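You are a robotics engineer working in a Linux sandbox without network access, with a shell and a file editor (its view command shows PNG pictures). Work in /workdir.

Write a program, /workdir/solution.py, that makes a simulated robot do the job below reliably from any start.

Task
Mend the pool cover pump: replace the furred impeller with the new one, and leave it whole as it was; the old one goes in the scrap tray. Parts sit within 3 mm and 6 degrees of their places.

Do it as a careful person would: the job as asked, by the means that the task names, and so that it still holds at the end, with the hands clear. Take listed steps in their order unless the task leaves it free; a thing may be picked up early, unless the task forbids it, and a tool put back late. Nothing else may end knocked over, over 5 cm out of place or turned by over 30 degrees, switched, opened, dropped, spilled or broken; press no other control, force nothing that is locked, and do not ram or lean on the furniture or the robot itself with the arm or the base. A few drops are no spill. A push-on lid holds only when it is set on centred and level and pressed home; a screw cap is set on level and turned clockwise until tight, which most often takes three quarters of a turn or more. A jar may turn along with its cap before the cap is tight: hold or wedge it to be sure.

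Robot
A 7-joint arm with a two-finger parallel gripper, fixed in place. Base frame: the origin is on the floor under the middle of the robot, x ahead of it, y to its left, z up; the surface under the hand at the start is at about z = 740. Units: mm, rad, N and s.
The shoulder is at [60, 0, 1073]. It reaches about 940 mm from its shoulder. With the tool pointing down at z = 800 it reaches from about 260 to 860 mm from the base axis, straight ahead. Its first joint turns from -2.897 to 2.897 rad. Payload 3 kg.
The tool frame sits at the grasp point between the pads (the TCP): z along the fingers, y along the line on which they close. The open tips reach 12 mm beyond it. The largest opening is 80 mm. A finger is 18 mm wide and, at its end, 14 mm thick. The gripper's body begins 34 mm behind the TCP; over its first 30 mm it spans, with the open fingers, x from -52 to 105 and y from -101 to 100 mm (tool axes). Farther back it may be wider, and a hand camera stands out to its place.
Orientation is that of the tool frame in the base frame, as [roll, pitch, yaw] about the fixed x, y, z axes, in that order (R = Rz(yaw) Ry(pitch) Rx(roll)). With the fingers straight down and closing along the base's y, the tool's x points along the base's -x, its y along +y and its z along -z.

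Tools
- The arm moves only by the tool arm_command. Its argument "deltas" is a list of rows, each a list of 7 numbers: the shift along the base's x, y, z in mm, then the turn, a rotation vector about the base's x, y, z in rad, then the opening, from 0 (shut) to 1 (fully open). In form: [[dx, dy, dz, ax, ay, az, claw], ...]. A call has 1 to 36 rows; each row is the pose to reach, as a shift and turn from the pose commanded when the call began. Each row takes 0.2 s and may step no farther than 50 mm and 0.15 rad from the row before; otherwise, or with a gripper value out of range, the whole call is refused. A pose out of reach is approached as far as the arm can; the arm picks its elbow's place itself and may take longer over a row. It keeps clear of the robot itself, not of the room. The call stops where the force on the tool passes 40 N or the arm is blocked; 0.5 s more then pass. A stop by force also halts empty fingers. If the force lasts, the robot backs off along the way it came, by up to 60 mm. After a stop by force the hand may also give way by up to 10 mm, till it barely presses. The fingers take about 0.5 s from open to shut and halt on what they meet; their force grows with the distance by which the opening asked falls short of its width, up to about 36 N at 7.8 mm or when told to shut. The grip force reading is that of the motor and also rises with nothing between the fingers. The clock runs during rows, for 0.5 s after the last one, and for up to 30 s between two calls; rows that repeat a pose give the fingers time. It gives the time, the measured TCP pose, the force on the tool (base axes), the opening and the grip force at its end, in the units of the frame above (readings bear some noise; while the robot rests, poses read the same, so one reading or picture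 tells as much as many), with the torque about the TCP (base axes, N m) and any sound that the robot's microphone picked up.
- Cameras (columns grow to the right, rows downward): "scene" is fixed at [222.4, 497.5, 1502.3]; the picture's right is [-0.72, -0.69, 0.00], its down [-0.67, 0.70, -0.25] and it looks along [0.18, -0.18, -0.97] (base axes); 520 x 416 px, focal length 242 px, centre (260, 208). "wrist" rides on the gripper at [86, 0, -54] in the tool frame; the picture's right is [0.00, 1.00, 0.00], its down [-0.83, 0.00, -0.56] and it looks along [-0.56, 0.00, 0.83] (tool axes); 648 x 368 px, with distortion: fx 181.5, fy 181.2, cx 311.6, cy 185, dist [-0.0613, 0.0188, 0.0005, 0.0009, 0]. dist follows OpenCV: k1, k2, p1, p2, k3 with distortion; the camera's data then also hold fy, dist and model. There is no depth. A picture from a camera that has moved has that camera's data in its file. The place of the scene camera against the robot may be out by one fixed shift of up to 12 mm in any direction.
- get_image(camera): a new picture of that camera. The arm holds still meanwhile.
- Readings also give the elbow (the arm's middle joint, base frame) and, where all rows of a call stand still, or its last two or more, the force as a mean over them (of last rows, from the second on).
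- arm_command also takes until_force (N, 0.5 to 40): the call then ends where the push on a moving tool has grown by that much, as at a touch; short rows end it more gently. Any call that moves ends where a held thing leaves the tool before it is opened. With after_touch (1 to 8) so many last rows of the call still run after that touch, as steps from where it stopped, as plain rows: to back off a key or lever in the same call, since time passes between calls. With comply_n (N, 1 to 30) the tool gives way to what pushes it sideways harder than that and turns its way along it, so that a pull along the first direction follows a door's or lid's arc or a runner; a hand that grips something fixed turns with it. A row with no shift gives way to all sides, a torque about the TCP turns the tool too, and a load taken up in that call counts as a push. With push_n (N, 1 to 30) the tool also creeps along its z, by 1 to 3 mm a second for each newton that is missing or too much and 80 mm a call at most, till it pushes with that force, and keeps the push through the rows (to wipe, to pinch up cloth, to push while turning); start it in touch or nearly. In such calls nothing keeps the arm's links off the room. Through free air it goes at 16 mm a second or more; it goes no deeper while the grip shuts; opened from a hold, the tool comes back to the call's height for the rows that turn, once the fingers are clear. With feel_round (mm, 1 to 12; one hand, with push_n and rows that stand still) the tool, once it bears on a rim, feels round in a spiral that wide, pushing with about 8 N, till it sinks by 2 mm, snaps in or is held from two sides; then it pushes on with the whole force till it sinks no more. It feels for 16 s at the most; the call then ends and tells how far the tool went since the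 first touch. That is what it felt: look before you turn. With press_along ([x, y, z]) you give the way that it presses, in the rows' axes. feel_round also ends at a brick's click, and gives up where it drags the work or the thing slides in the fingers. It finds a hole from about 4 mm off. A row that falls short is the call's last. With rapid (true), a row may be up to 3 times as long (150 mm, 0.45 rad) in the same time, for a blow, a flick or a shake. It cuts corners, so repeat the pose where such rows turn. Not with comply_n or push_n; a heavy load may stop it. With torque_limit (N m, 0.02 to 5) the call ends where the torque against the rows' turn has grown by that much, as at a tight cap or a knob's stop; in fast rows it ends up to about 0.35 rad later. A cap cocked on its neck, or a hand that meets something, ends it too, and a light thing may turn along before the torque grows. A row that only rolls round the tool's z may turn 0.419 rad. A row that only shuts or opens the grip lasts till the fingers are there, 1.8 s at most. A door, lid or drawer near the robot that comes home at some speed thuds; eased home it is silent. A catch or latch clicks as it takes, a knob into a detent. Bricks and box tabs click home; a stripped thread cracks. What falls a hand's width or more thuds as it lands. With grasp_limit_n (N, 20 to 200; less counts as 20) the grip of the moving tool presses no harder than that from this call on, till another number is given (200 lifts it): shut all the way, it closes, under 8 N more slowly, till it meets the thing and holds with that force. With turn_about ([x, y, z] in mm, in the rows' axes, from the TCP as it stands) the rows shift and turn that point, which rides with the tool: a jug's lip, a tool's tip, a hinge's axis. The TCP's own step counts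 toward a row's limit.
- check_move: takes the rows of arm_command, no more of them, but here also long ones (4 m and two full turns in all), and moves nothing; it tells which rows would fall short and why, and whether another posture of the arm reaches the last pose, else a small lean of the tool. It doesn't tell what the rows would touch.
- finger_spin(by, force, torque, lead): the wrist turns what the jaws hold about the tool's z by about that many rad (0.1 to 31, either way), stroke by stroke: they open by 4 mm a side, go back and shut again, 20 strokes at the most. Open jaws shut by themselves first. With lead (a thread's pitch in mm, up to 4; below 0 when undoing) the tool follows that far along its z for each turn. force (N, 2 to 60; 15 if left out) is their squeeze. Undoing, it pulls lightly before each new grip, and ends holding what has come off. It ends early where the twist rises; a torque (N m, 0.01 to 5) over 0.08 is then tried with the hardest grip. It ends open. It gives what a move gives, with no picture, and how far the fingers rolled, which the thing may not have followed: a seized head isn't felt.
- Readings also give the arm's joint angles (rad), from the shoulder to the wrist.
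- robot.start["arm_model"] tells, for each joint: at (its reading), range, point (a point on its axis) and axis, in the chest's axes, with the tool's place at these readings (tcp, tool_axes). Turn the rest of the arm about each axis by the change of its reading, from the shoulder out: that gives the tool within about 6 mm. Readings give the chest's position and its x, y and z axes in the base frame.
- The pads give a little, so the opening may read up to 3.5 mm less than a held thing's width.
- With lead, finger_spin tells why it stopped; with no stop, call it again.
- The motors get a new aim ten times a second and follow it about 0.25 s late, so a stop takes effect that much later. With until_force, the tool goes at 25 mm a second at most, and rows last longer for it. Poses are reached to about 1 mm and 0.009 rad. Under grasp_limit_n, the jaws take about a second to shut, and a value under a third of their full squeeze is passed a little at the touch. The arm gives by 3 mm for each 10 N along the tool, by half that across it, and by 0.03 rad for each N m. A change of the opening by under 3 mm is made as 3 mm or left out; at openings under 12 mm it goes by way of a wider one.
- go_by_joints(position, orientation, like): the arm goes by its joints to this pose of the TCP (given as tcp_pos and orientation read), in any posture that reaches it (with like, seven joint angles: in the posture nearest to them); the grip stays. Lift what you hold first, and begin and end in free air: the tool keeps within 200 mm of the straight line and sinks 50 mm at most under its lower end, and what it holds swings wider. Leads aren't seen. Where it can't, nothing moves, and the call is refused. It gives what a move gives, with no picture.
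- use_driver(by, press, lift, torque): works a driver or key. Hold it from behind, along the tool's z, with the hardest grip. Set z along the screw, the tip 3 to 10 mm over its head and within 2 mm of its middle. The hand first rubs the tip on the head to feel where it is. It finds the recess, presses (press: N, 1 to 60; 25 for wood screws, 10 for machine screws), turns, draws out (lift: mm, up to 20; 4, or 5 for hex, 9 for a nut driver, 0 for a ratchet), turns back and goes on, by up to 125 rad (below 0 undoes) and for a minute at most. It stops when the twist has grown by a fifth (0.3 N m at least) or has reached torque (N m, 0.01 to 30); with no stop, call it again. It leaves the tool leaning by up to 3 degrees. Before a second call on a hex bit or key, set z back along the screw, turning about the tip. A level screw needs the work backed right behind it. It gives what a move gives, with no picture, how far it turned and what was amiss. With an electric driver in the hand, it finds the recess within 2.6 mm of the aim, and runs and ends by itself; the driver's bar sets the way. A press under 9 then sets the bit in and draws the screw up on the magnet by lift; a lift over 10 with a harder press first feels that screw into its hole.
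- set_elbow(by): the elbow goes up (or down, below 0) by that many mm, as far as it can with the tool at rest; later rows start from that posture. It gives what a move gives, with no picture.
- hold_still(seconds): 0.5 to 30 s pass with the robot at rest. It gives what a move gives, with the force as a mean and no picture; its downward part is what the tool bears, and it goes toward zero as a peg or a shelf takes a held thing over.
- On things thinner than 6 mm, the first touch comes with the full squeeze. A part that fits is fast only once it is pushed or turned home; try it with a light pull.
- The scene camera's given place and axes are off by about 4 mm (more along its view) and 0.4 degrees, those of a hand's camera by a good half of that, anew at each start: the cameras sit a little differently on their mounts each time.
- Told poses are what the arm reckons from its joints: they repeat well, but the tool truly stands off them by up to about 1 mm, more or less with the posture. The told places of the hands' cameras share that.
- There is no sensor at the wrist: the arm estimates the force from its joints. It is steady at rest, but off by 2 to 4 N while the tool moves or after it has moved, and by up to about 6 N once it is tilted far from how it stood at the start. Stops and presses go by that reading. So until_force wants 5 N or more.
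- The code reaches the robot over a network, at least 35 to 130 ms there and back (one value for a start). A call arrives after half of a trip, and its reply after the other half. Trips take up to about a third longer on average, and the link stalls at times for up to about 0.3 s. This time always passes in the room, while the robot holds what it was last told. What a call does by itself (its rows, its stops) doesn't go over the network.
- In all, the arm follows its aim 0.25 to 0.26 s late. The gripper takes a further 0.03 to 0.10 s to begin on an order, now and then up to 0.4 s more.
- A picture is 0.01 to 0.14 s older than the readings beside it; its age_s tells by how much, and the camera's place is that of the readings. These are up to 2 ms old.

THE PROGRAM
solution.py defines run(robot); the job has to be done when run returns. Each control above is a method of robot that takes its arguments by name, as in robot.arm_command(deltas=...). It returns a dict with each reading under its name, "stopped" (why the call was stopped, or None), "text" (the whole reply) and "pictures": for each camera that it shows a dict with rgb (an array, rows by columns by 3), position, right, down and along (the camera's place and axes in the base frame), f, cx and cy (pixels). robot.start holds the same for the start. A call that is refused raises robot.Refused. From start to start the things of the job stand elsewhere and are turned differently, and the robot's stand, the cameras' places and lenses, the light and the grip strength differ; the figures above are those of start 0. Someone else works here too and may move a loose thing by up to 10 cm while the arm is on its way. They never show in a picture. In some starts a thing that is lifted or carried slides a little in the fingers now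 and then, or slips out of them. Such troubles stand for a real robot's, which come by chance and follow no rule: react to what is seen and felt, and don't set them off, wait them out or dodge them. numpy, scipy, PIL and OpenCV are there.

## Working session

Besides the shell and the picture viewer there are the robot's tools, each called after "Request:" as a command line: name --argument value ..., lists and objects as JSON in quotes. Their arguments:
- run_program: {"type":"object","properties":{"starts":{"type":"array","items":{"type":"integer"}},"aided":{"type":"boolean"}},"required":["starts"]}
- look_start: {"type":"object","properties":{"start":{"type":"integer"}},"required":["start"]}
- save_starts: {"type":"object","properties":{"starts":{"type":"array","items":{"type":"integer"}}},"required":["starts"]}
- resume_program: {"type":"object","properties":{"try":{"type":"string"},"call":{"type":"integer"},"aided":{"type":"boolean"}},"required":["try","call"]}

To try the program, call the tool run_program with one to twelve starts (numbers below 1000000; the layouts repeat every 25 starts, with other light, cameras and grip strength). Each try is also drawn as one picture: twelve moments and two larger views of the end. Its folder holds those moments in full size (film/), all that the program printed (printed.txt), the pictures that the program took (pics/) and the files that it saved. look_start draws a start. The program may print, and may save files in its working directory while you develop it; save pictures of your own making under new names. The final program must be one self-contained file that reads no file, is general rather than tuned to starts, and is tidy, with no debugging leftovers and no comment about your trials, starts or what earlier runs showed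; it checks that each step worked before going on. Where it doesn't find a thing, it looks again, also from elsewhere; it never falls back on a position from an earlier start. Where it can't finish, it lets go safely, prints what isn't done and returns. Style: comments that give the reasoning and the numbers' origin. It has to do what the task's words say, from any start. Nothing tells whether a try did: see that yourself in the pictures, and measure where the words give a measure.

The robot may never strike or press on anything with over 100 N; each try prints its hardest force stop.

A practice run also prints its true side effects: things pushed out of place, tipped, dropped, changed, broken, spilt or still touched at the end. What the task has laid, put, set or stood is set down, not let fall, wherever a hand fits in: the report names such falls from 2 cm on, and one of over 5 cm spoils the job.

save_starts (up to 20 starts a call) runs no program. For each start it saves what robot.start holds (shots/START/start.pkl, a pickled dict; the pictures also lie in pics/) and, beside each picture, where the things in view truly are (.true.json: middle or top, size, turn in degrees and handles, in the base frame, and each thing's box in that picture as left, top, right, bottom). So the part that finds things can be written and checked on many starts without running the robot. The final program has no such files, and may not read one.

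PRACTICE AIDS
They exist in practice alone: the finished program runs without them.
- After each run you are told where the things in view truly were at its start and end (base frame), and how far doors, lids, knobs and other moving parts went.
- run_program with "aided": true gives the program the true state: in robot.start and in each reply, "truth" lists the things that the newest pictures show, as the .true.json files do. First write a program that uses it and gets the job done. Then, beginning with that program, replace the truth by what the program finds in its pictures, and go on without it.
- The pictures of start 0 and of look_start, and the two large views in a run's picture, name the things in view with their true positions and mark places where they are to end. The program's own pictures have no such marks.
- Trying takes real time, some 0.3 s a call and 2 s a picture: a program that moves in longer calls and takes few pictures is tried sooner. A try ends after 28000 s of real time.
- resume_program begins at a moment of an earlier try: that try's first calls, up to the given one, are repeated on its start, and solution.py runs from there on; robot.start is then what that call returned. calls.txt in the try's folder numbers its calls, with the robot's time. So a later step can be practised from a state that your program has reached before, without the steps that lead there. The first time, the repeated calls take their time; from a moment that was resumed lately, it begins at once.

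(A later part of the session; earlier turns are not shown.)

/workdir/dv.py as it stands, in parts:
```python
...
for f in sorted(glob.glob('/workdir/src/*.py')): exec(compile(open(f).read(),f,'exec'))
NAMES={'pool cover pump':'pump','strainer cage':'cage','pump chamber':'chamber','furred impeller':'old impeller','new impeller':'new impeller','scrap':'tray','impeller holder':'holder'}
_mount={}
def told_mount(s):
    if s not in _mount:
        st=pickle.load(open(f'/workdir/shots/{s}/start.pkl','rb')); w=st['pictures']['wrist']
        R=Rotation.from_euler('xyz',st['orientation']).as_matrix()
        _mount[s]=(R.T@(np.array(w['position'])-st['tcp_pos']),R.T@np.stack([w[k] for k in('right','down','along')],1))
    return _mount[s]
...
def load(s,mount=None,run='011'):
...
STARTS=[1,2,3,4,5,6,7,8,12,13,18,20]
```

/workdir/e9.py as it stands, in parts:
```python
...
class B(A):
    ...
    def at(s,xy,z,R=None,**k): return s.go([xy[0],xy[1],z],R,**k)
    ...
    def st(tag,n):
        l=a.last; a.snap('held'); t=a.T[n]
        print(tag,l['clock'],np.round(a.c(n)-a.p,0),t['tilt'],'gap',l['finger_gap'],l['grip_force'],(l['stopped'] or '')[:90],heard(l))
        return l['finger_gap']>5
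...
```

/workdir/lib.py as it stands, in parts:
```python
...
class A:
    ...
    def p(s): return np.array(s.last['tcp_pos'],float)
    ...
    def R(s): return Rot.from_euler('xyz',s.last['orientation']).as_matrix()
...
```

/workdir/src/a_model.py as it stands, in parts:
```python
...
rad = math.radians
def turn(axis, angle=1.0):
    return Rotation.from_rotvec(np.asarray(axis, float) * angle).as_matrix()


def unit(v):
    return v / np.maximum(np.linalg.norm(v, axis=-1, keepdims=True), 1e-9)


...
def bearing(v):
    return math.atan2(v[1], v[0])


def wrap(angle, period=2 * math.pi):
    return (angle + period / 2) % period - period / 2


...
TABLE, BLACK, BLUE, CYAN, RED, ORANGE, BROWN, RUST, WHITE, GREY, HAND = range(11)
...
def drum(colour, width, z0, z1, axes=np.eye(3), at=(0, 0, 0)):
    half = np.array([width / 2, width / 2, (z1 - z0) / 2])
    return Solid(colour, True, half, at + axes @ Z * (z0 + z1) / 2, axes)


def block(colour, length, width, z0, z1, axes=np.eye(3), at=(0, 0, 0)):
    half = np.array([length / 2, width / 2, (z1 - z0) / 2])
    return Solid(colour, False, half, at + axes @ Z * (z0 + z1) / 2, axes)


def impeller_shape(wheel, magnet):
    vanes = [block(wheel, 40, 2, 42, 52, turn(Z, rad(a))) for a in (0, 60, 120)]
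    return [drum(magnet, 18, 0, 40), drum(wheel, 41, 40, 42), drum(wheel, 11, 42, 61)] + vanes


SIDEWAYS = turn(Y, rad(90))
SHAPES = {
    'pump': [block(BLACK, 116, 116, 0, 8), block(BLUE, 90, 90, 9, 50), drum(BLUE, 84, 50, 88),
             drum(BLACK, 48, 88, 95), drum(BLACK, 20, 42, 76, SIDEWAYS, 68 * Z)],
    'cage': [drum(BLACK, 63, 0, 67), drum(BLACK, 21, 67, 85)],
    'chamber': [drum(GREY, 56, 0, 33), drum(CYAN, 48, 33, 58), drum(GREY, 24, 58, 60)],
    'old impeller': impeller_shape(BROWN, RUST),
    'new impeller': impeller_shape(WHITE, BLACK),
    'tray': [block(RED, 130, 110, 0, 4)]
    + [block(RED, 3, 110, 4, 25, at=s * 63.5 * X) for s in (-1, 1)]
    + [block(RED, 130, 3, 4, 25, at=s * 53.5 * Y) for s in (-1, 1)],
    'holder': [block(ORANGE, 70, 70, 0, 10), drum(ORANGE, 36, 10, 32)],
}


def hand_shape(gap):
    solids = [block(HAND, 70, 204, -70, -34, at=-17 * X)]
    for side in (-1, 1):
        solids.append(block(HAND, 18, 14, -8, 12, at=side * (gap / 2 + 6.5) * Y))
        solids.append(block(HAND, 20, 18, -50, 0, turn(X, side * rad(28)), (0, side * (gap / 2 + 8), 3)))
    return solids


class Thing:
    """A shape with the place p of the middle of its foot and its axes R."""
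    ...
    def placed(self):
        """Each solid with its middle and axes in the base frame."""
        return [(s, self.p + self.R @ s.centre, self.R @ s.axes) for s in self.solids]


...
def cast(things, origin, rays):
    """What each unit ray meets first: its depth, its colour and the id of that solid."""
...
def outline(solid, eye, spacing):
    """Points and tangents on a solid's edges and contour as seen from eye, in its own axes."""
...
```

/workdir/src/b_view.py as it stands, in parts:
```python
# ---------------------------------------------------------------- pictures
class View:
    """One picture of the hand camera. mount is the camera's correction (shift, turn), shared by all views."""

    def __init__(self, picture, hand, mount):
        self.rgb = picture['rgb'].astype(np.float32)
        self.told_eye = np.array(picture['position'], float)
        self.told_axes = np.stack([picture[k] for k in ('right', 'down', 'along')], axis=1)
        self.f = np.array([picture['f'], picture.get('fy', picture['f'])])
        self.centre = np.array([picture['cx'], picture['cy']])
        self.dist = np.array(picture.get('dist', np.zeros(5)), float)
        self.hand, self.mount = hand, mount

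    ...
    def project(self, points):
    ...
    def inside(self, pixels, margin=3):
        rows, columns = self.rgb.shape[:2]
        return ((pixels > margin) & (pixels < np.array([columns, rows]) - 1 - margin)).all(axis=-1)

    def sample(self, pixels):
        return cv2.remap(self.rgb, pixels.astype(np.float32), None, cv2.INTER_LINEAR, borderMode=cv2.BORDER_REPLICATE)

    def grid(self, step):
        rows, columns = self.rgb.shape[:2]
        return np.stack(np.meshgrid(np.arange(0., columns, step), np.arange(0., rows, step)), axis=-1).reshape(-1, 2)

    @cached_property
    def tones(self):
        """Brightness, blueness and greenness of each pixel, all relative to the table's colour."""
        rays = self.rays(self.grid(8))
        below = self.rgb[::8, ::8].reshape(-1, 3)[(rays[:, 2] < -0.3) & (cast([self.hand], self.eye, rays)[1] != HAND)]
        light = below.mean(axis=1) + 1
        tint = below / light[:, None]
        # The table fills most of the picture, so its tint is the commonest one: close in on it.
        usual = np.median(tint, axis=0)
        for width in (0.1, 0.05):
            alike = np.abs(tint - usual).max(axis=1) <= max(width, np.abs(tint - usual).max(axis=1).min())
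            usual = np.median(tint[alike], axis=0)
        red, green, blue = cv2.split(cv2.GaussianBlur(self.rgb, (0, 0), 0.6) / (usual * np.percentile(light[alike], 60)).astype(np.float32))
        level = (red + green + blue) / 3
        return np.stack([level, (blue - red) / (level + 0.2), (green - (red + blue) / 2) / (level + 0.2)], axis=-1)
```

```bash
cd /workdir; export OMP_NUM_THREADS=1 OPENBLAS_NUM_THREADS=1; python - <<'E'
s=open('src/b_view.py').read()
s=s.replace('''class View:''','''# Mean and spread of (brightness, blueness, greenness) of each material, relative to the table's wood.
TONES = {
    TABLE: ((0.90, 0.00, 0.000), (0.17, 0.030, 0.010)),
    BLACK: ((0.14, 0.16, -0.020), (0.10, 0.150, 0.030)),
    BLUE: ((0.44, 1.04, -0.060), (0.14, 0.190, 0.030)),
    CYAN: ((0.45, 1.12, 0.045), (0.13, 0.130, 0.030)),
    RED: ((0.48, -1.03, -0.460), (0.18, 0.190, 0.080)),
    ORANGE: ((0.64, -0.46, 0.020), (0.25, 0.130, 0.025)),
    BROWN: ((0.21, -0.56, 0.100), (0.13, 0.110, 0.040)),
    RUST: ((0.13, -0.45, -0.130), (0.07, 0.180, 0.070)),
    WHITE: ((0.85, 0.08, -0.004), (0.32, 0.030, 0.010)),
    GREY: ((0.54, 0.18, -0.024), (0.17, 0.065, 0.015)),
}


class View:''')
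s+='''
    @cached_property
    def fits(self):
        """For each material and pixel, how well the colour suits it: 1 at its mean, near 0 far from it."""
        return np.stack([(1 + (((self.tones - np.float32(mean)) / np.float32(spread)) ** 2).sum(axis=-1) / 6) ** -4
                         for mean, spread in TONES.values()])

    def rather(self, colour, other, pixels):
        """From -1 to 1: do these pixels show colour rather than other?"""
        rows, columns = self.rgb.shape[:2]
        u = np.clip(np.rint(pixels[..., 0]).astype(int), 0, columns - 1)
        v = np.clip(np.rint(pixels[..., 1]).astype(int), 0, rows - 1)
        one, two = self.fits[colour, v, u], self.fits[other, v, u]
        return (one - two) / (one + two + 0.004)
'''
open('src/b_view.py','w').write(s)
E
cat > src/c_fit.py <<'E'


def find_edges(view, group, scene, span):
    """Seek the group's expected colour borders in the picture, up to span pixels to either side.

    Gives, for each point on them: its place, the direction in which the border can be measured (scaled to
    pixels per mm), how many pixels off it was found, and how clearly (0 to 1).
    """
    eye = view.eye
    points, tangents, owners = [], [], []
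    for thing in group:
        for solid, centre, axes in thing.placed():
            spacing = 2.5 * np.linalg.norm(centre - eye) / view.f[0]
            local, along = outline(solid, (eye - centre) @ axes, spacing)
            points.append(centre + local @ axes.T)
            tangents.append(along @ axes.T)
            owners.append(np.full(len(local), id(solid)))
    points, tangents, owners = np.vstack(points), np.vstack(tangents), np.concatenate(owners)
    distance = np.linalg.norm(points - eye, axis=1)
    across = unit(np.cross(tangents, points - eye))
    # A border counts if this solid shows on just one side of it, with another colour on the other side.
    nudge = across * (1.3 * distance / view.f[0])[:, None]
    things = [*group, *(t for t in scene if t not in group), view.hand]
    (depth_a, colour_a, owner_a), (depth_b, colour_b, owner_b) = (
        cast(things, eye, unit(points + s * nudge - eye)) for s in (-1, 1))
    mine_a = owner_a == owners
    own, other = np.where(mine_a, colour_a, colour_b), np.where(mine_a, colour_b, colour_a)
    pixels = view.project(points)
    keep = ((mine_a != (owner_b == owners)) & (own != other) & (other != HAND) & view.inside(pixels, span + 2)
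            & (np.minimum(depth_a, depth_b) > distance - 14))
    across = np.where(mine_a[:, None], across, -across)
    points, tangents, across, own, other, pixels = (a[keep] for a in (points, tangents, across, own, other, pixels))
    if not len(points):
        return points, across, np.zeros(0), np.zeros(0)

    lengthwise = unit(view.project(points + 0.1 * tangents) - pixels)
    shifted = (view.project(points + 0.1 * across) - pixels) * 10
    outward = shifted - lengthwise * (shifted * lengthwise).sum(axis=1, keepdims=True)
    gain = np.linalg.norm(outward, axis=1)
    offsets = np.arange(-span - 2, span + 2.1, 0.5)
    line = pixels[:, None] + unit(outward)[:, None] * offsets[None, :, None]
    profile = sum(view.sample(line + k * lengthwise[:, None]) for k in (-1, 0, 1)) / 3
    slope = np.linalg.norm(profile[:, 6:-2] - profile[:, 2:-6], axis=-1)
    suits = view.rather(own[:, None], other[:, None], line)
    offsets = offsets[4:-4]
    score = slope * (1.25 + suits[:, :-8]) * (1.25 - suits[:, 8:]) * np.exp(-(offsets / (1.2 * span)) ** 2)
    peak = np.zeros_like(slope, bool)
    peak[:, 1:-1] = (slope[:, 1:-1] >= slope[:, :-2]) & (slope[:, 1:-1] > slope[:, 2:])
    best = np.clip(np.argmax(score * peak, axis=1), 1, len(offsets) - 2)
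    rows = np.arange(len(best))
    before, top, after = (slope[rows, best + k] for k in (-1, 0, 1))
    found = offsets[best] + np.clip(0.25 * (before - after) / np.minimum(before - 2 * top + after, -1e-6), -0.5, 0.5)
    strength = (score * peak)[rows, best]
    return points, across * gain[:, None], found, strength / (strength + 50)


def fit(group, scene, views, spread, spans=(6, 4, 3, 2), calibrate=False):
    """Move the group as one body till its outline lies on the pictures' edges.

    spread is how far (mm along, then degrees about x, y, z) its pose may be off. With calibrate, the camera's
    mount is fitted along with it. Gives the share of the expected outline that was found.
    """
    spread = np.r_[spread[:3], np.radians(spread[3:]), [2.5] * 3, [rad(0.25)] * 3]
    size = 12 if calibrate else 6
    mount = views[0].mount
    total, support = np.r_[np.zeros(6), mount], 0.0
    for span in spans:
        pivot, rows, found, clear = group[0].middle, [], [], []
        for view in views:
            points, across, off, strength = find_edges(view, group, scene, span)
            rows.append(np.hstack([across, np.cross(points - pivot, across),
                                   -across @ view.axes, -np.cross(points - view.eye, across) @ view.axes]))
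            found.append(off)
            clear.append(strength)
        rows, found, clear = np.vstack(rows)[:, :size], np.concatenate(found), np.concatenate(clear)
        if len(found) < 8:
            return 0.0
        stiffness, step = spread[:size] ** -2.0, np.zeros(size)
        for scale in np.geomspace(span / 2, max(0.6, span / 6), 5):
            # Neighbouring points err alike, so each is counted as good to a pixel only.
            weight = clear / (1 + ((found - rows @ step) / scale) ** 2)
            step = np.linalg.solve(rows.T @ (rows * weight[:, None]) + np.diag(stiffness),
                                   rows.T @ (weight * found) - stiffness * total[:size])
        total[:size] += step
        mount[:] = total[6:]
        for thing in group:
            thing.p = pivot + step[:3] + turn(step[3:6]) @ (thing.p - pivot)
            thing.R = turn(step[3:6]) @ thing.R
        support = np.mean((np.abs(found - rows @ step) < 1.2) & (clear > 0.3))
    return support
E
cat > t3.py <<'E'
from dv import *
import time
np.set_printoptions(linewidth=200,suppress=True,precision=2)
out={}
for s in STARTS:
    m=np.zeros(6); V=load(s,m); cal=[v for v in V if v.tag=='cal']; T=cal[0].T
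    P=T['cage'].p.copy(); yaw=bearing(T['pump'].R[:,0])
    pump=Thing('pump',[P[0]+2,P[1]-2,740],turn(Z,yaw+.03)); cage=Thing('cage',pump.at(88),pump.R)
    t=time.time()
    sup=fit([pump,cage],[t for k,t in T.items() if k in('tray','holder','new impeller')],cal,(10,10,.7,.1,.1,10),(6,4,3,2,2),True)
    c,A=told_mount(s)
    print(s,'sup %.2f'%sup,'err',pump.p-[P[0],P[1],740],'yaw %.1f'%np.degrees(wrap(bearing(pump.R[:,0])-yaw)),'mount',A@m[:3],np.degrees(m[3:]),'true cam',c+A@m[:3],'%.1fs'%(time.time()-t))
    out[s]=(m.copy(),pump.p,pump.R)
pickle.dump(out,open('/tmp/cal.pkl','wb'))
E
python t3.py
```

```text
1 sup 0.81 err [1.61 1.44 0.12] yaw 0.2 mount [-6.45  0.08  0.64] [ 1.13  0.21 -0.02] true cam [ 77.45   0.03 -54.46] 0.6s
2 sup 0.81 err [ 1.01 -0.51  0.1 ] yaw 0.4 mount [-5.51 -1.53  0.27] [ 1.13 -0.02 -0.03] true cam [ 78.29  -2.42 -54.93] 0.5s
3 sup 0.81 err [ 1.21 -0.42  0.07] yaw 0.3 mount [-3.54  2.34  0.4 ] [1.17 0.18 0.08] true cam [ 81.36   1.41 -54.6 ] 0.5s
4 sup 0.75 err [-0.06 -0.42 -0.1 ] yaw 0.5 mount [-1.59  0.14 -0.8 ] [1.03 0.18 0.12] true cam [ 84.81  -0.97 -56.1 ] 0.5s
5 sup 0.81 err [-0.33  2.3  -0.2 ] yaw -0.5 mount [-5.76  0.04 -1.59] [ 1.1   0.04 -0.05] true cam [ 80.44   0.96 -56.59] 0.5s
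6 sup 0.83 err [-0.71  0.07 -0.19] yaw -0.2 mount [-5.75  1.26 -1.89] [1.17 0.14 0.05] true cam [ 81.55   1.38 -56.99] 0.5s
7 sup 0.69 err [ 0.08  2.16 -0.08] yaw 0.0 mount [-2.94  3.   -1.52] [ 1.01  0.06 -0.03] true cam [ 83.26   4.33 -56.82] 0.5s
8 sup 0.82 err [-0.49  0.25 -0.08] yaw -0.2 mount [-5.2   0.82 -0.92] [1.02 0.46 0.21] true cam [ 81.2   -0.77 -56.51] 0.5s
12 sup 0.77 err [-0.58 -0.48  0.1 ] yaw 0.0 mount [-2.58  0.6   0.09] [1.13 0.22 0.16] true cam [ 83.52  -0.33 -55.21] 0.5s
13 sup 0.80 err [-0.86  0.15  0.17] yaw -0.4 mount [-2.08 -0.81  0.34] [1.14 0.35 0.15] true cam [ 84.82  -1.12 -55.06] 0.5s
18 sup 0.79 err [1.96 1.5  0.16] yaw 0.2 mount [-3.   -2.98  1.66] [0.89 0.09 0.09] true cam [ 81.6   -2.73 -53.44] 0.5s
20 sup 0.80 err [-0.16  0.03 -0.39] yaw 0.1 mount [-3.    0.84 -3.31] [1.11 0.24 0.05] true cam [ 83.5    1.57 -58.41] 0.5s
```

```bash
cd /workdir; export OMP_NUM_THREADS=1 OPENBLAS_NUM_THREADS=1; cat > ba.py <<'E'
# bundle adjustment of the shapes' sizes over the saved pictures
from dv import *
import scipy.sparse as sp, scipy.sparse.linalg as sl
np.set_printoptions(linewidth=200,suppress=True,precision=2)
names=['pump','cage','chamber','old impeller','new impeller','tray','holder']
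idx={}
def I(k,n,sig):
    if k not in idx: idx[k]=(sum(len(v[1]) for v in idx.values()),np.array(sig,float),np.zeros(n))
    return idx[k][0]
data=[]; nodes={}; mounts={}
for s in [1,2,3,5,8,12,13,18]:
    m=mounts[s]=np.zeros(6)
    for v in load(s,m):
        if any(t.true_tilt>3 for t in v.T.values()) or v.tag in('first','grip'): continue
        for k,t in list(v.T.items()):
            key=(s,k,tuple(t.centre),v.n if v.tag=='held' and k==v.near else 0); v.T[k]=nodes.setdefault(key,t); v.T[k].key=key
        v.fits=v.fits.astype(np.float16); del v.tones
        data.append(v)
dpix=np.zeros(2)
for it,span in enumerate((5,3,3,2,2)):
    R_=[];C_=[];D_=[];F=[];W=[];L=[];n=0
    for v in data:
        scene=list(v.T.values())
        for k,t in v.T.items():
            if k not in v.seen or np.linalg.norm(t.middle-v.eye)>450 or not v.inside(v.project(t.middle)): continue
            for j,(so,c,ax) in enumerate(t.placed()):
                one=Thing(k,t.p,t.R,[so]); P,A,f,w=find_edges(v,[one],scene,span)
                if not len(f): continue
                loc=(P-c)@ax; al=A@ax; sh=(loc[:,2]/so.half[2]+1)/2
                dx=loc[:,0]/so.half[0]*al[:,0]/2; dy=loc[:,1]/so.half[1]*al[:,1]/2
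                if abs(so.half[0]-so.half[1])<1e-6: dx,dy=dx+dy,0*dy
                lw=unit(v.project(P+.1*unit(np.cross(A,P-v.eye)))-v.project(P)); o=(v.project(P+.1*unit(A))-v.project(P)); o=unit(o-lw*(o*lw).sum(1,keepdims=True))
                kk='imp' if 'imp' in k else k
                blocks=[(I(('dim',kk,min(j,3) if kk=='imp' else j),4,[3,3,3,3]),np.stack([dx,dy,(1-sh)*al[:,2],sh*al[:,2]],1)),
                 (I(('pose',t.key),6,[1,1,.5 if not t.key[3] else 1]+[rad(1 if t.key[3] else .1)]*2+[rad(1)]),np.hstack([A,np.cross(P-t.middle,A)])),
                 (I(('mount',v.s),6,[2]*3+[rad(.25)]*3),np.hstack([-A@v.axes,-np.cross(P-v.eye,A)@v.axes])),
                 (I(('view',v.s,v.n),3,[.4]*3),-A),(I('pix',2,[1,1]),o)]
                for b,J in blocks:
                    R_.append(np.repeat(n+np.arange(len(f)),J.shape[1])); C_.append(np.tile(b+np.arange(J.shape[1]),len(f))); D_.append(J.ravel())
                n+=len(f); F.append(f); W.append(w); L.append((k,j,len(f)))
    sig=np.concatenate([v[1] for v in idx.values()]); cur=np.concatenate([v[2] for v in idx.values()])
    J=sp.csr_matrix((np.concatenate(D_),(np.concatenate(R_),np.concatenate(C_))),shape=(n,len(sig))); F=np.concatenate(F); W=np.concatenate(W); x=np.zeros(len(sig))
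    for sc in np.geomspace(span/2,.5,4):
        w=W/(1+((F-J@x)/sc)**2)*.3
        x=sl.spsolve((J.T@sp.diags(w)@J+sp.diags(sig**-2)).tocsc(),J.T@(w*F)-cur/sig**2)
    r=F-J@x
    print(it,n,'med |r| %.2f'%np.median(abs(r)))
    for k,(b,sg,c) in idx.items():
        d=x[b:b+len(sg)]; c+=d
        if k=='pix':
            for v in data: v.centre=v.centre+d
        elif k[0]=='mount': mounts[k[1]]+=d
        elif k[0]=='view': [setattr(v,'told_eye',v.told_eye+d) for v in data if (v.s,v.n)==k[1:]]
        elif k[0]=='pose':
            t=nodes[k[1]]; pv=t.middle; t.p=pv+d[:3]+turn(d[3:])@(t.p-pv); t.R=turn(d[3:])@t.R
        else:
            for nm in names:
                for j,so in enumerate(SHAPES[nm]):
                    if (('imp' if 'imp' in nm else nm),min(j,3) if 'imp' in nm else j)==k[1:]:
                        sq=abs(so.half[0]-so.half[1])<1e-6
                        so.half[:]+=[d[0]/2,d[0]/2 if sq else d[1]/2,(d[3]-d[2])/2]; so.centre[:]+=so.axes@Z*(d[2]+d[3])/2
print('pix',idx['pix'][2])
for s,m in mounts.items(): c,A=told_mount(s); print(s,A@m[:3],np.degrees(m[3:]),c+A@m[:3])
a=0; st={}
for k,j,n in L: st.setdefault((k,j),[]).append(r[a:a+n]); a+=n
for nm in names:
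    for j,so in enumerate(SHAPES[nm]):
        if (nm,j) in st:
            e=np.concatenate(st[nm,j]); zc=so.centre@so.axes[:,2]; print(nm,j,2*so.half[:2],'z %.1f %.1f'%(zc-so.half[2],zc+so.half[2]),len(e),'in %.2f'%np.mean(abs(e)<1))
pickle.dump(mounts,open('/tmp/mounts.pkl','wb'))
E
time python ba.py
```

```text
0 140112 med |r| 0.45
1 150577 med |r| 0.32
2 155361 med |r| 0.32
3 158071 med |r| 0.31
4 159457 med |r| 0.31
pix [-0.49 -0.29]
1 [-0.95  0.16  2.51] [-0.09  0.07  0.07] [ 82.95   0.11 -52.59]
2 [ 0.14 -0.77  2.24] [-0.15 -0.23 -0.02] [ 83.94  -1.65 -52.96]
3 [2.01 2.69 2.68] [-0.17  0.04  0.03] [ 86.91   1.76 -52.32]
5 [ 0.15 -0.66  0.55] [-0.19 -0.06 -0.21] [ 86.35   0.26 -54.45]
8 [-0.67  0.57  0.85] [-0.01  0.36  0.04] [ 85.73  -1.01 -54.75]
12 [1.67 0.56 2.47] [0.07 0.08 0.23] [ 87.77  -0.37 -52.83]
13 [ 2.86 -1.06  2.43] [-0.1   0.15  0.17] [ 89.76  -1.37 -52.97]
18 [ 3.05 -2.55  3.87] [-0.35 -0.11  0.2 ] [ 87.65  -2.29 -51.23]
pump 0 [114.99 114.99] z 5.3 5.7 27922 in 0.87
pump 1 [86.45 86.45] z 11.3 47.1 12241 in 0.70
pump 2 [85.66 85.66] z 48.8 84.7 7856 in 0.93
pump 3 [50.77 50.77] z 85.8 89.2 5182 in 0.91
pump 4 [16.91 16.91] z 42.5 75.8 7565 in 0.85
cage 0 [64.97 64.97] z -2.0 63.9 15181 in 0.95
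cage 1 [21.32 21.32] z 67.0 81.5 2461 in 0.75
chamber 0 [58.16 58.16] z -1.5 28.7 7043 in 0.87
chamber 1 [49.71 49.71] z 30.8 55.2 9500 in 0.83
chamber 2 [23.9 23.9] z 57.2 57.2 6787 in 0.82
old impeller 0 [19.24 19.24] z -0.5 34.8 1404 in 0.93
old impeller 1 [42.26 42.26] z 38.6 38.6 4392 in 0.91
old impeller 2 [11.26 11.26] z 42.0 58.4 777 in 0.85
old impeller 3 [41.79  1.33] z 38.2 49.7 1233 in 0.81
old impeller 4 [41.79  1.33] z 38.2 49.7 1718 in 0.81
old impeller 5 [41.79  1.33] z 38.2 49.7 1281 in 0.79
new impeller 0 [19.24 19.24] z -0.5 34.8 1815 in 0.87
new impeller 1 [42.26 42.26] z 38.6 38.6 4970 in 0.85
new impeller 2 [11.26 11.26] z 42.0 58.4 799 in 0.85
new impeller 3 [41.79  1.33] z 38.2 49.7 1783 in 0.72
new impeller 4 [41.79  1.33] z 38.2 49.7 1380 in 0.77
new impeller 5 [41.79  1.33] z 38.2 49.7 1644 in 0.73
tray 0 [128.12 109.45] z 0.0 6.8 4698 in 0.63
tray 1 [  0.   107.04] z -0.5 23.1 5860 in 0.87
tray 2 [ 0.03 98.37] z 1.2 22.9 6273 in 0.87
tray 3 [122.34   0.01] z 1.2 23.1 2510 in 0.81
tray 4 [119.09   0.01] z 1.4 22.0 6145 in 0.95
holder 0 [69.96 69.96] z -1.9 7.1 7802 in 0.91
holder 1 [33.7 33.7] z 10.0 29.4 1235 in 0.74
real	1m44.388s
user	1m41.829s
sys	0m2.284s
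```

```bash
cd /workdir; export OMP_NUM_THREADS=1 OPENBLAS_NUM_THREADS=1; python - <<'E'
s=open('src/a_model.py').read()
a=s.index('def impeller_shape'); b=s.index('def hand_shape')
s=s[:a]+'''def impeller_shape(wheel, magnet):
    vanes = [block(wheel, 41.6, 1.6, 41, 52, turn(Z, rad(a))) for a in (0, 60, 120)]
    return [drum(magnet, 19, 1, 38), drum(wheel, 42, 40, 41.5), drum(wheel, 11.5, 38, 60.5)] + vanes


SIDEWAYS = turn(Y, rad(90))
SHAPES = {
    'pump': [block(BLACK, 115, 115, 6, 8), block(BLUE, 87, 87, 12, 49), drum(BLUE, 85.6, 49, 87),
             drum(BLACK, 51, 87, 91.5), drum(BLACK, 17, 42, 76, SIDEWAYS, 68 * Z), drum(BLACK, 46, 91.5, 95)],
    'cage': [drum(BLACK, 65, 0, 66), drum(BLACK, 21.5, 66, 84)],
    'chamber': [drum(GREY, 58, 0.5, 31), drum(CYAN, 49.7, 32, 57.5), drum(GREY, 24, 57.5, 59.5)],
    'old impeller': impeller_shape(BROWN, RUST),
    'new impeller': impeller_shape(WHITE, BLACK),
    'tray': [block(RED, 126, 106, 2, 4)]
    + [block(RED, 2, 104, 2, 25, at=s * 63.5 * X) for s in (-1, 1)]
    + [block(RED, 124, 2, 2, 25, at=s * 53.5 * Y) for s in (-1, 1)],
    'holder': [block(ORANGE, 70, 70, 0, 9.5), drum(ORANGE, 34, 9.5, 32)],
}


'''+s[b:]
open('src/a_model.py','w').write(s)
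s=open('src/b_view.py').read()
s=s.replace("self.centre = np.array([picture['cx'], picture['cy']])","self.centre = np.array([picture['cx'], picture['cy']]) - 0.5  # cx, cy count from the first pixel's corner")
open('src/b_view.py','w').write(s)
s=open('ba.py').read()
s=s.replace("I('pix',2,[1,1])","I('pix',2,[.001,.001])").replace("[2]*3+[rad(.25)]*3","[1.3,1.3,.6]+[rad(.15)]*3").replace("(5,3,3,2,2)","(4,3,2)")
open('ba.py','w').write(s)
E
time python ba.py; python t3.py
```

```text
0 150840 med |r| 0.47
1 158258 med |r| 0.36
2 162542 med |r| 0.33
pix [0. 0.]
1 [-0.72  0.16  1.73] [-0.02  0.08  0.05] [ 83.18   0.11 -53.37]
2 [ 0.25 -0.79  1.66] [-0.09 -0.22 -0.01] [ 84.05  -1.68 -53.54]
3 [1.6  2.31 2.32] [-0.03  0.06  0.06] [ 86.5    1.38 -52.68]
5 [ 0.12 -0.59  0.24] [-0.12 -0.08 -0.18] [ 86.32   0.33 -54.76]
8 [-0.51  0.61  0.43] [0.03 0.34 0.04] [ 85.88  -0.97 -55.16]
12 [1.8  0.57 2.03] [0.1  0.07 0.23] [ 87.9   -0.36 -53.27]
13 [ 2.88 -1.02  1.92] [-0.03  0.13  0.16] [ 89.78  -1.33 -53.48]
18 [ 2.56 -2.47  3.21] [-0.2  -0.1   0.17] [ 87.16  -2.21 -51.89]
pump 0 [115.25 115.25] z 4.9 5.1 27701 in 0.86
pump 1 [86.78 86.78] z 11.5 46.9 12210 in 0.68
pump 2 [85.78 85.78] z 47.3 84.7 7772 in 0.93
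pump 3 [50.66 50.66] z 85.8 86.0 4881 in 0.95
pump 4 [16.94 16.94] z 42.5 75.9 7567 in 0.85
pump 5 [49.3 49.3] z 91.0 91.1 2670 in 0.88
cage 0 [65. 65.] z -2.0 63.8 15159 in 0.94
cage 1 [21.32 21.32] z 66.0 81.4 2457 in 0.74
chamber 0 [58.34 58.34] z -1.5 28.6 7024 in 0.77
chamber 1 [49.86 49.86] z 30.7 55.4 9437 in 0.74
chamber 2 [23.95 23.95] z 57.1 57.2 6528 in 0.74
old impeller 0 [19.25 19.25] z -0.4 35.1 1555 in 0.91
old impeller 1 [42.38 42.38] z 38.9 38.9 4562 in 0.87
old impeller 2 [11.27 11.27] z 36.6 58.5 789 in 0.81
old impeller 3 [41.89  0.62] z 38.3 50.1 1347 in 0.78
old impeller 4 [41.89  0.62] z 38.3 50.1 1782 in 0.78
old impeller 5 [41.89  0.62] z 38.3 50.1 1400 in 0.75
new impeller 0 [19.25 19.25] z -0.4 35.1 1817 in 0.84
new impeller 1 [42.38 42.38] z 38.9 38.9 5193 in 0.86
new impeller 2 [11.27 11.27] z 36.6 58.5 808 in 0.80
new impeller 3 [41.89  0.62] z 38.3 50.1 1869 in 0.65
new impeller 4 [41.89  0.62] z 38.3 50.1 1435 in 0.76
new impeller 5 [41.89  0.62] z 38.3 50.1 1738 in 0.68
tray 0 [129.17 109.96] z 6.0 6.1 2920 in 0.63
tray 1 [  0.   105.35] z 0.4 23.4 5930 in 0.88
tray 2 [ 0.02 98.52] z 1.4 23.6 5773 in 0.85
tray 3 [121.86   0.09] z -0.9 23.5 4912 in 0.75
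tray 4 [119.1   0. ] z 1.3 22.6 6239 in 0.95
holder 0 [70.03 70.03] z -1.4 7.6 7832 in 0.91
holder 1 [33.68 33.68] z 9.5 29.9 1235 in 0.75
1 sup 0.91 err [1.37 1.   0.1 ] yaw 0.4 mount [-1.68 -0.16  0.52] [ 0.08  0.13 -0.03] true cam [ 82.22  -0.21 -54.58] 0.5s
2 sup 0.89 err [ 0.76 -0.97  0.04] yaw 0.5 mount [-0.39 -1.68  0.16] [-0.01 -0.12 -0.09] true cam [ 83.41  -2.57 -55.04] 0.4s
3 sup 0.90 err [ 1.07 -0.81  0.05] yaw 0.5 mount [1.44 2.17 0.46] [0.05 0.09 0.08] true cam [ 86.34   1.24 -54.54] 0.4s
4 sup 0.85 err [-0.35 -0.85 -0.07] yaw 0.5 mount [ 3.25 -0.01 -0.64] [-0.06  0.07  0.03] true cam [ 89.65  -1.13 -55.94] 0.4s
5 sup 0.92 err [-0.57  1.89 -0.27] yaw -0.6 mount [-1.28 -0.29 -1.62] [ 0.12  0.   -0.11] true cam [ 84.92   0.62 -56.62] 0.5s
6 sup 0.92 err [-1.   -0.37 -0.25] yaw -0.1 mount [-1.01  0.98 -2.12] [0.16 0.1  0.08] true cam [ 86.29   1.1  -57.22] 0.5s
7 sup 0.80 err [ 0.05  1.72 -0.08] yaw 0.2 mount [ 1.53  3.01 -1.49] [ 0.03 -0.09 -0.02] true cam [ 87.73   4.34 -56.79] 0.4s
8 sup 0.90 err [-0.67 -0.16 -0.09] yaw -0.1 mount [-0.55  0.65 -1.04] [0.02 0.38 0.16] true cam [ 85.85  -0.93 -56.64] 0.4s
12 sup 0.86 err [-0.92 -0.84  0.09] yaw 0.2 mount [2.2  0.51 0.08] [0.09 0.12 0.12] true cam [ 88.31  -0.42 -55.22] 0.4s
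13 sup 0.91 err [-1.25 -0.24  0.17] yaw -0.2 mount [ 2.72 -0.94  0.37] [0.11 0.25 0.14] true cam [ 89.62  -1.25 -55.03] 0.4s
18 sup 0.88 err [1.68 1.06 0.19] yaw 0.2 mount [ 1.93 -3.44  1.65] [-0.2   0.07  0.05] true cam [ 86.53  -3.18 -53.45] 0.5s
20 sup 0.87 err [-0.42 -0.48 -0.39] yaw 0.2 mount [ 2.08  0.73 -3.46] [ 0.01  0.14 -0.03] true cam [ 88.58   1.46 -58.56] 0.5s
real	1m7.856s
user	1m6.075s
sys	0m1.712s
```

```bash
cd /workdir; export OMP_NUM_THREADS=1 OPENBLAS_NUM_THREADS=1; python - <<'E'
s=open('src/a_model.py').read()
s=s.replace("block(BLACK, 115, 115, 6, 8)","block(BLACK, 115, 115, 6.5, 7.5)").replace("drum(BLACK, 51, 87, 91.5)","drum(BLACK, 50, 87, 93.5)").replace(", drum(BLACK, 46, 91.5, 95)]","]")
open('src/a_model.py','w').write(s)
E
python t3.py >/dev/null; cat > t4.py <<'E'
from dv import *
np.set_printoptions(linewidth=200,suppress=True,precision=1)
cal=pickle.load(open('/tmp/cal.pkl','rb')); rng=np.random.default_rng(0); E={}
for s in STARTS:
    m,pp,pR=cal[s]; V=load(s,m.copy()); bias=pp-[*V[5].T['cage'].p[:2],740]
    for v in V:
        if v.tag not in('held','hover','parked','over','near'): continue
        k=v.near; t=v.T[k]
        if any(x.true_tilt>4 for x in v.T.values()): continue
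        if v.tag=='held' and np.linalg.norm(t.middle-v.hand.p)>50: continue
        v.T['pump']=Thing('pump',pp,pR)
        if v.tag=='over': k='pump'; t=v.T[k]
        g=Thing(k,t.p+rng.normal(0,1.5,3)*[1,1,v.tag=='held'],t.R)
        sup=fit([g],[x for n,x in v.T.items() if n!=k],[v],(6,6,6,2,2,.1) if v.tag=='held' else (6,6,.5,.1,.1,2))
        onp=np.linalg.norm((t.p-pp)[:2])<20
        e=g.p-t.p-(bias if onp and k!='pump' else 0)
        y=(v.hand.R.T@(g.at({'cage':60,'chamber':25}.get(k,50))-v.hand.p))[1]
        E.setdefault((v.tag,k,'pump' if onp else 'table'),[]).append([*(turn(Z,-bearing(-v.hand.R[:,0]))@e),y if v.tag=='held' else 0,np.degrees(g.tilt),sup*10])
for k,e in sorted(E.items()):
    e=np.array(e); print(k,len(e),'mean',e.mean(0),'std',e.std(0),'max',abs(e[:,:4]).max(0),'minsup %.2f'%(e[:,5].min()/10))
E
python t4.py
```

```text
('held', 'cage', 'pump') 18 mean [ 0.4 -0.1 -0.6 -0.3  0.6  9.1] std [0.6 0.4 0.2 0.9 0.4 0.5] max [1.5 0.9 1.  1.4] minsup 0.80
('held', 'cage', 'table') 18 mean [ 0.6 -0.  -1.  -0.3  0.7  9.4] std [1.2 1.  0.6 0.9 0.4 0.2] max [2.6 1.7 1.9 1.4] minsup 0.87
('held', 'chamber', 'pump') 16 mean [ 0.4  0.  -0.3 -0.4  1.8  7.5] std [0.8 0.4 0.7 1.  0.7 0.7] max [1.8 0.9 1.5 1.9] minsup 0.64
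('held', 'chamber', 'table') 16 mean [ 0.5  0.1  0.2 -0.3  2.3  7.3] std [1.6 1.  1.2 0.8 1.3 0.7] max [3.5 1.6 4.1 1.2] minsup 0.60
('held', 'new impeller', 'pump') 6 mean [-0.3  0.1 -0.3 -0.2  1.2  8.6] std [1.4 0.4 0.3 0.9 0.6 0.4] max [2.4 0.6 0.9 1.5] minsup 0.82
('held', 'new impeller', 'table') 6 mean [ 0.5 -0.1 -0.7 -0.3  0.5  8.5] std [1.3 0.7 0.6 0.9 0.3 0.2] max [2.9 1.1 1.4 1.3] minsup 0.82
('held', 'old impeller', 'pump') 8 mean [ 0.6  0.2 -0.4 -0.2  1.2  8.8] std [0.9 0.4 0.8 0.8 0.8 0.9] max [2.6 0.7 1.3 1.3] minsup 0.66
('held', 'old impeller', 'table') 8 mean [ 0.5  0.1 -0.8 -0.1  0.6  9.7] std [1.1 1.1 0.3 0.8 0.2 0.1] max [2.8 2.  1.6 1.3] minsup 0.95
('hover', 'cage', 'pump') 11 mean [ 0.1  0.  -1.1  0.   0.   9. ] std [0.3 0.2 0.3 0.  0.  0.4] max [0.5 0.3 1.4 0. ] minsup 0.83
('hover', 'cage', 'table') 7 mean [-0.1 -0.1 -0.2  0.   0.   9.3] std [1.1 0.8 0.3 0.  0.  0.3] max [1.7 1.1 0.8 0. ] minsup 0.89
('hover', 'chamber', 'pump') 9 mean [ 0.3  0.  -0.2  0.   0.   8.7] std [0.3 0.2 0.2 0.  0.  0.4] max [0.7 0.3 0.4 0. ] minsup 0.77
('hover', 'chamber', 'table') 7 mean [ 0.2  0.  -0.3  0.   0.   8.2] std [1.6 1.2 0.5 0.  0.  0.5] max [2.6 1.8 1.  0. ] minsup 0.73
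('hover', 'new impeller', 'table') 9 mean [-0.4  0.1  0.   0.   0.   8.3] std [0.8 1.  0.2 0.  0.  0.7] max [1.3 1.7 0.4 0. ] minsup 0.68
('hover', 'old impeller', 'pump') 9 mean [ 0.2  0.1 -0.2  0.   0.   8.7] std [0.5 0.3 0.2 0.  0.  0.4] max [1.1 0.7 0.5 0. ] minsup 0.78
('near', 'new impeller', 'table') 9 mean [-0.5 -0.2  0.   0.   0.   8.8] std [0.7 1.  0.1 0.  0.  0.3] max [1.9 1.8 0.2 0. ] minsup 0.83
('over', 'pump', 'pump') 18 mean [ 0.2 -0.1  0.2  0.   0.1  8.5] std [0.2 0.4 0.2 0.  0.  0.4] max [0.7 0.7 0.5 0. ] minsup 0.79
('parked', 'cage', 'table') 11 mean [ 0.2  0.2 -0.3  0.   0.   8.7] std [1.  1.  0.3 0.  0.  2.7] max [1.8 1.6 0.8 0. ] minsup 0.00
('parked', 'chamber', 'table') 9 mean [ 0.2  0.2 -0.4  0.   0.   8.2] std [1.2 1.1 0.3 0.  0.  0.6] max [2.5 1.9 0.7 0. ] minsup 0.70
('parked', 'old impeller', 'table') 8 mean [-0.2 -0.1 -0.3  0.   0.   9.1] std [1.1 1.2 0.4 0.  0.  0.3] max [2.  1.9 1.3 0. ] minsup 0.85
```

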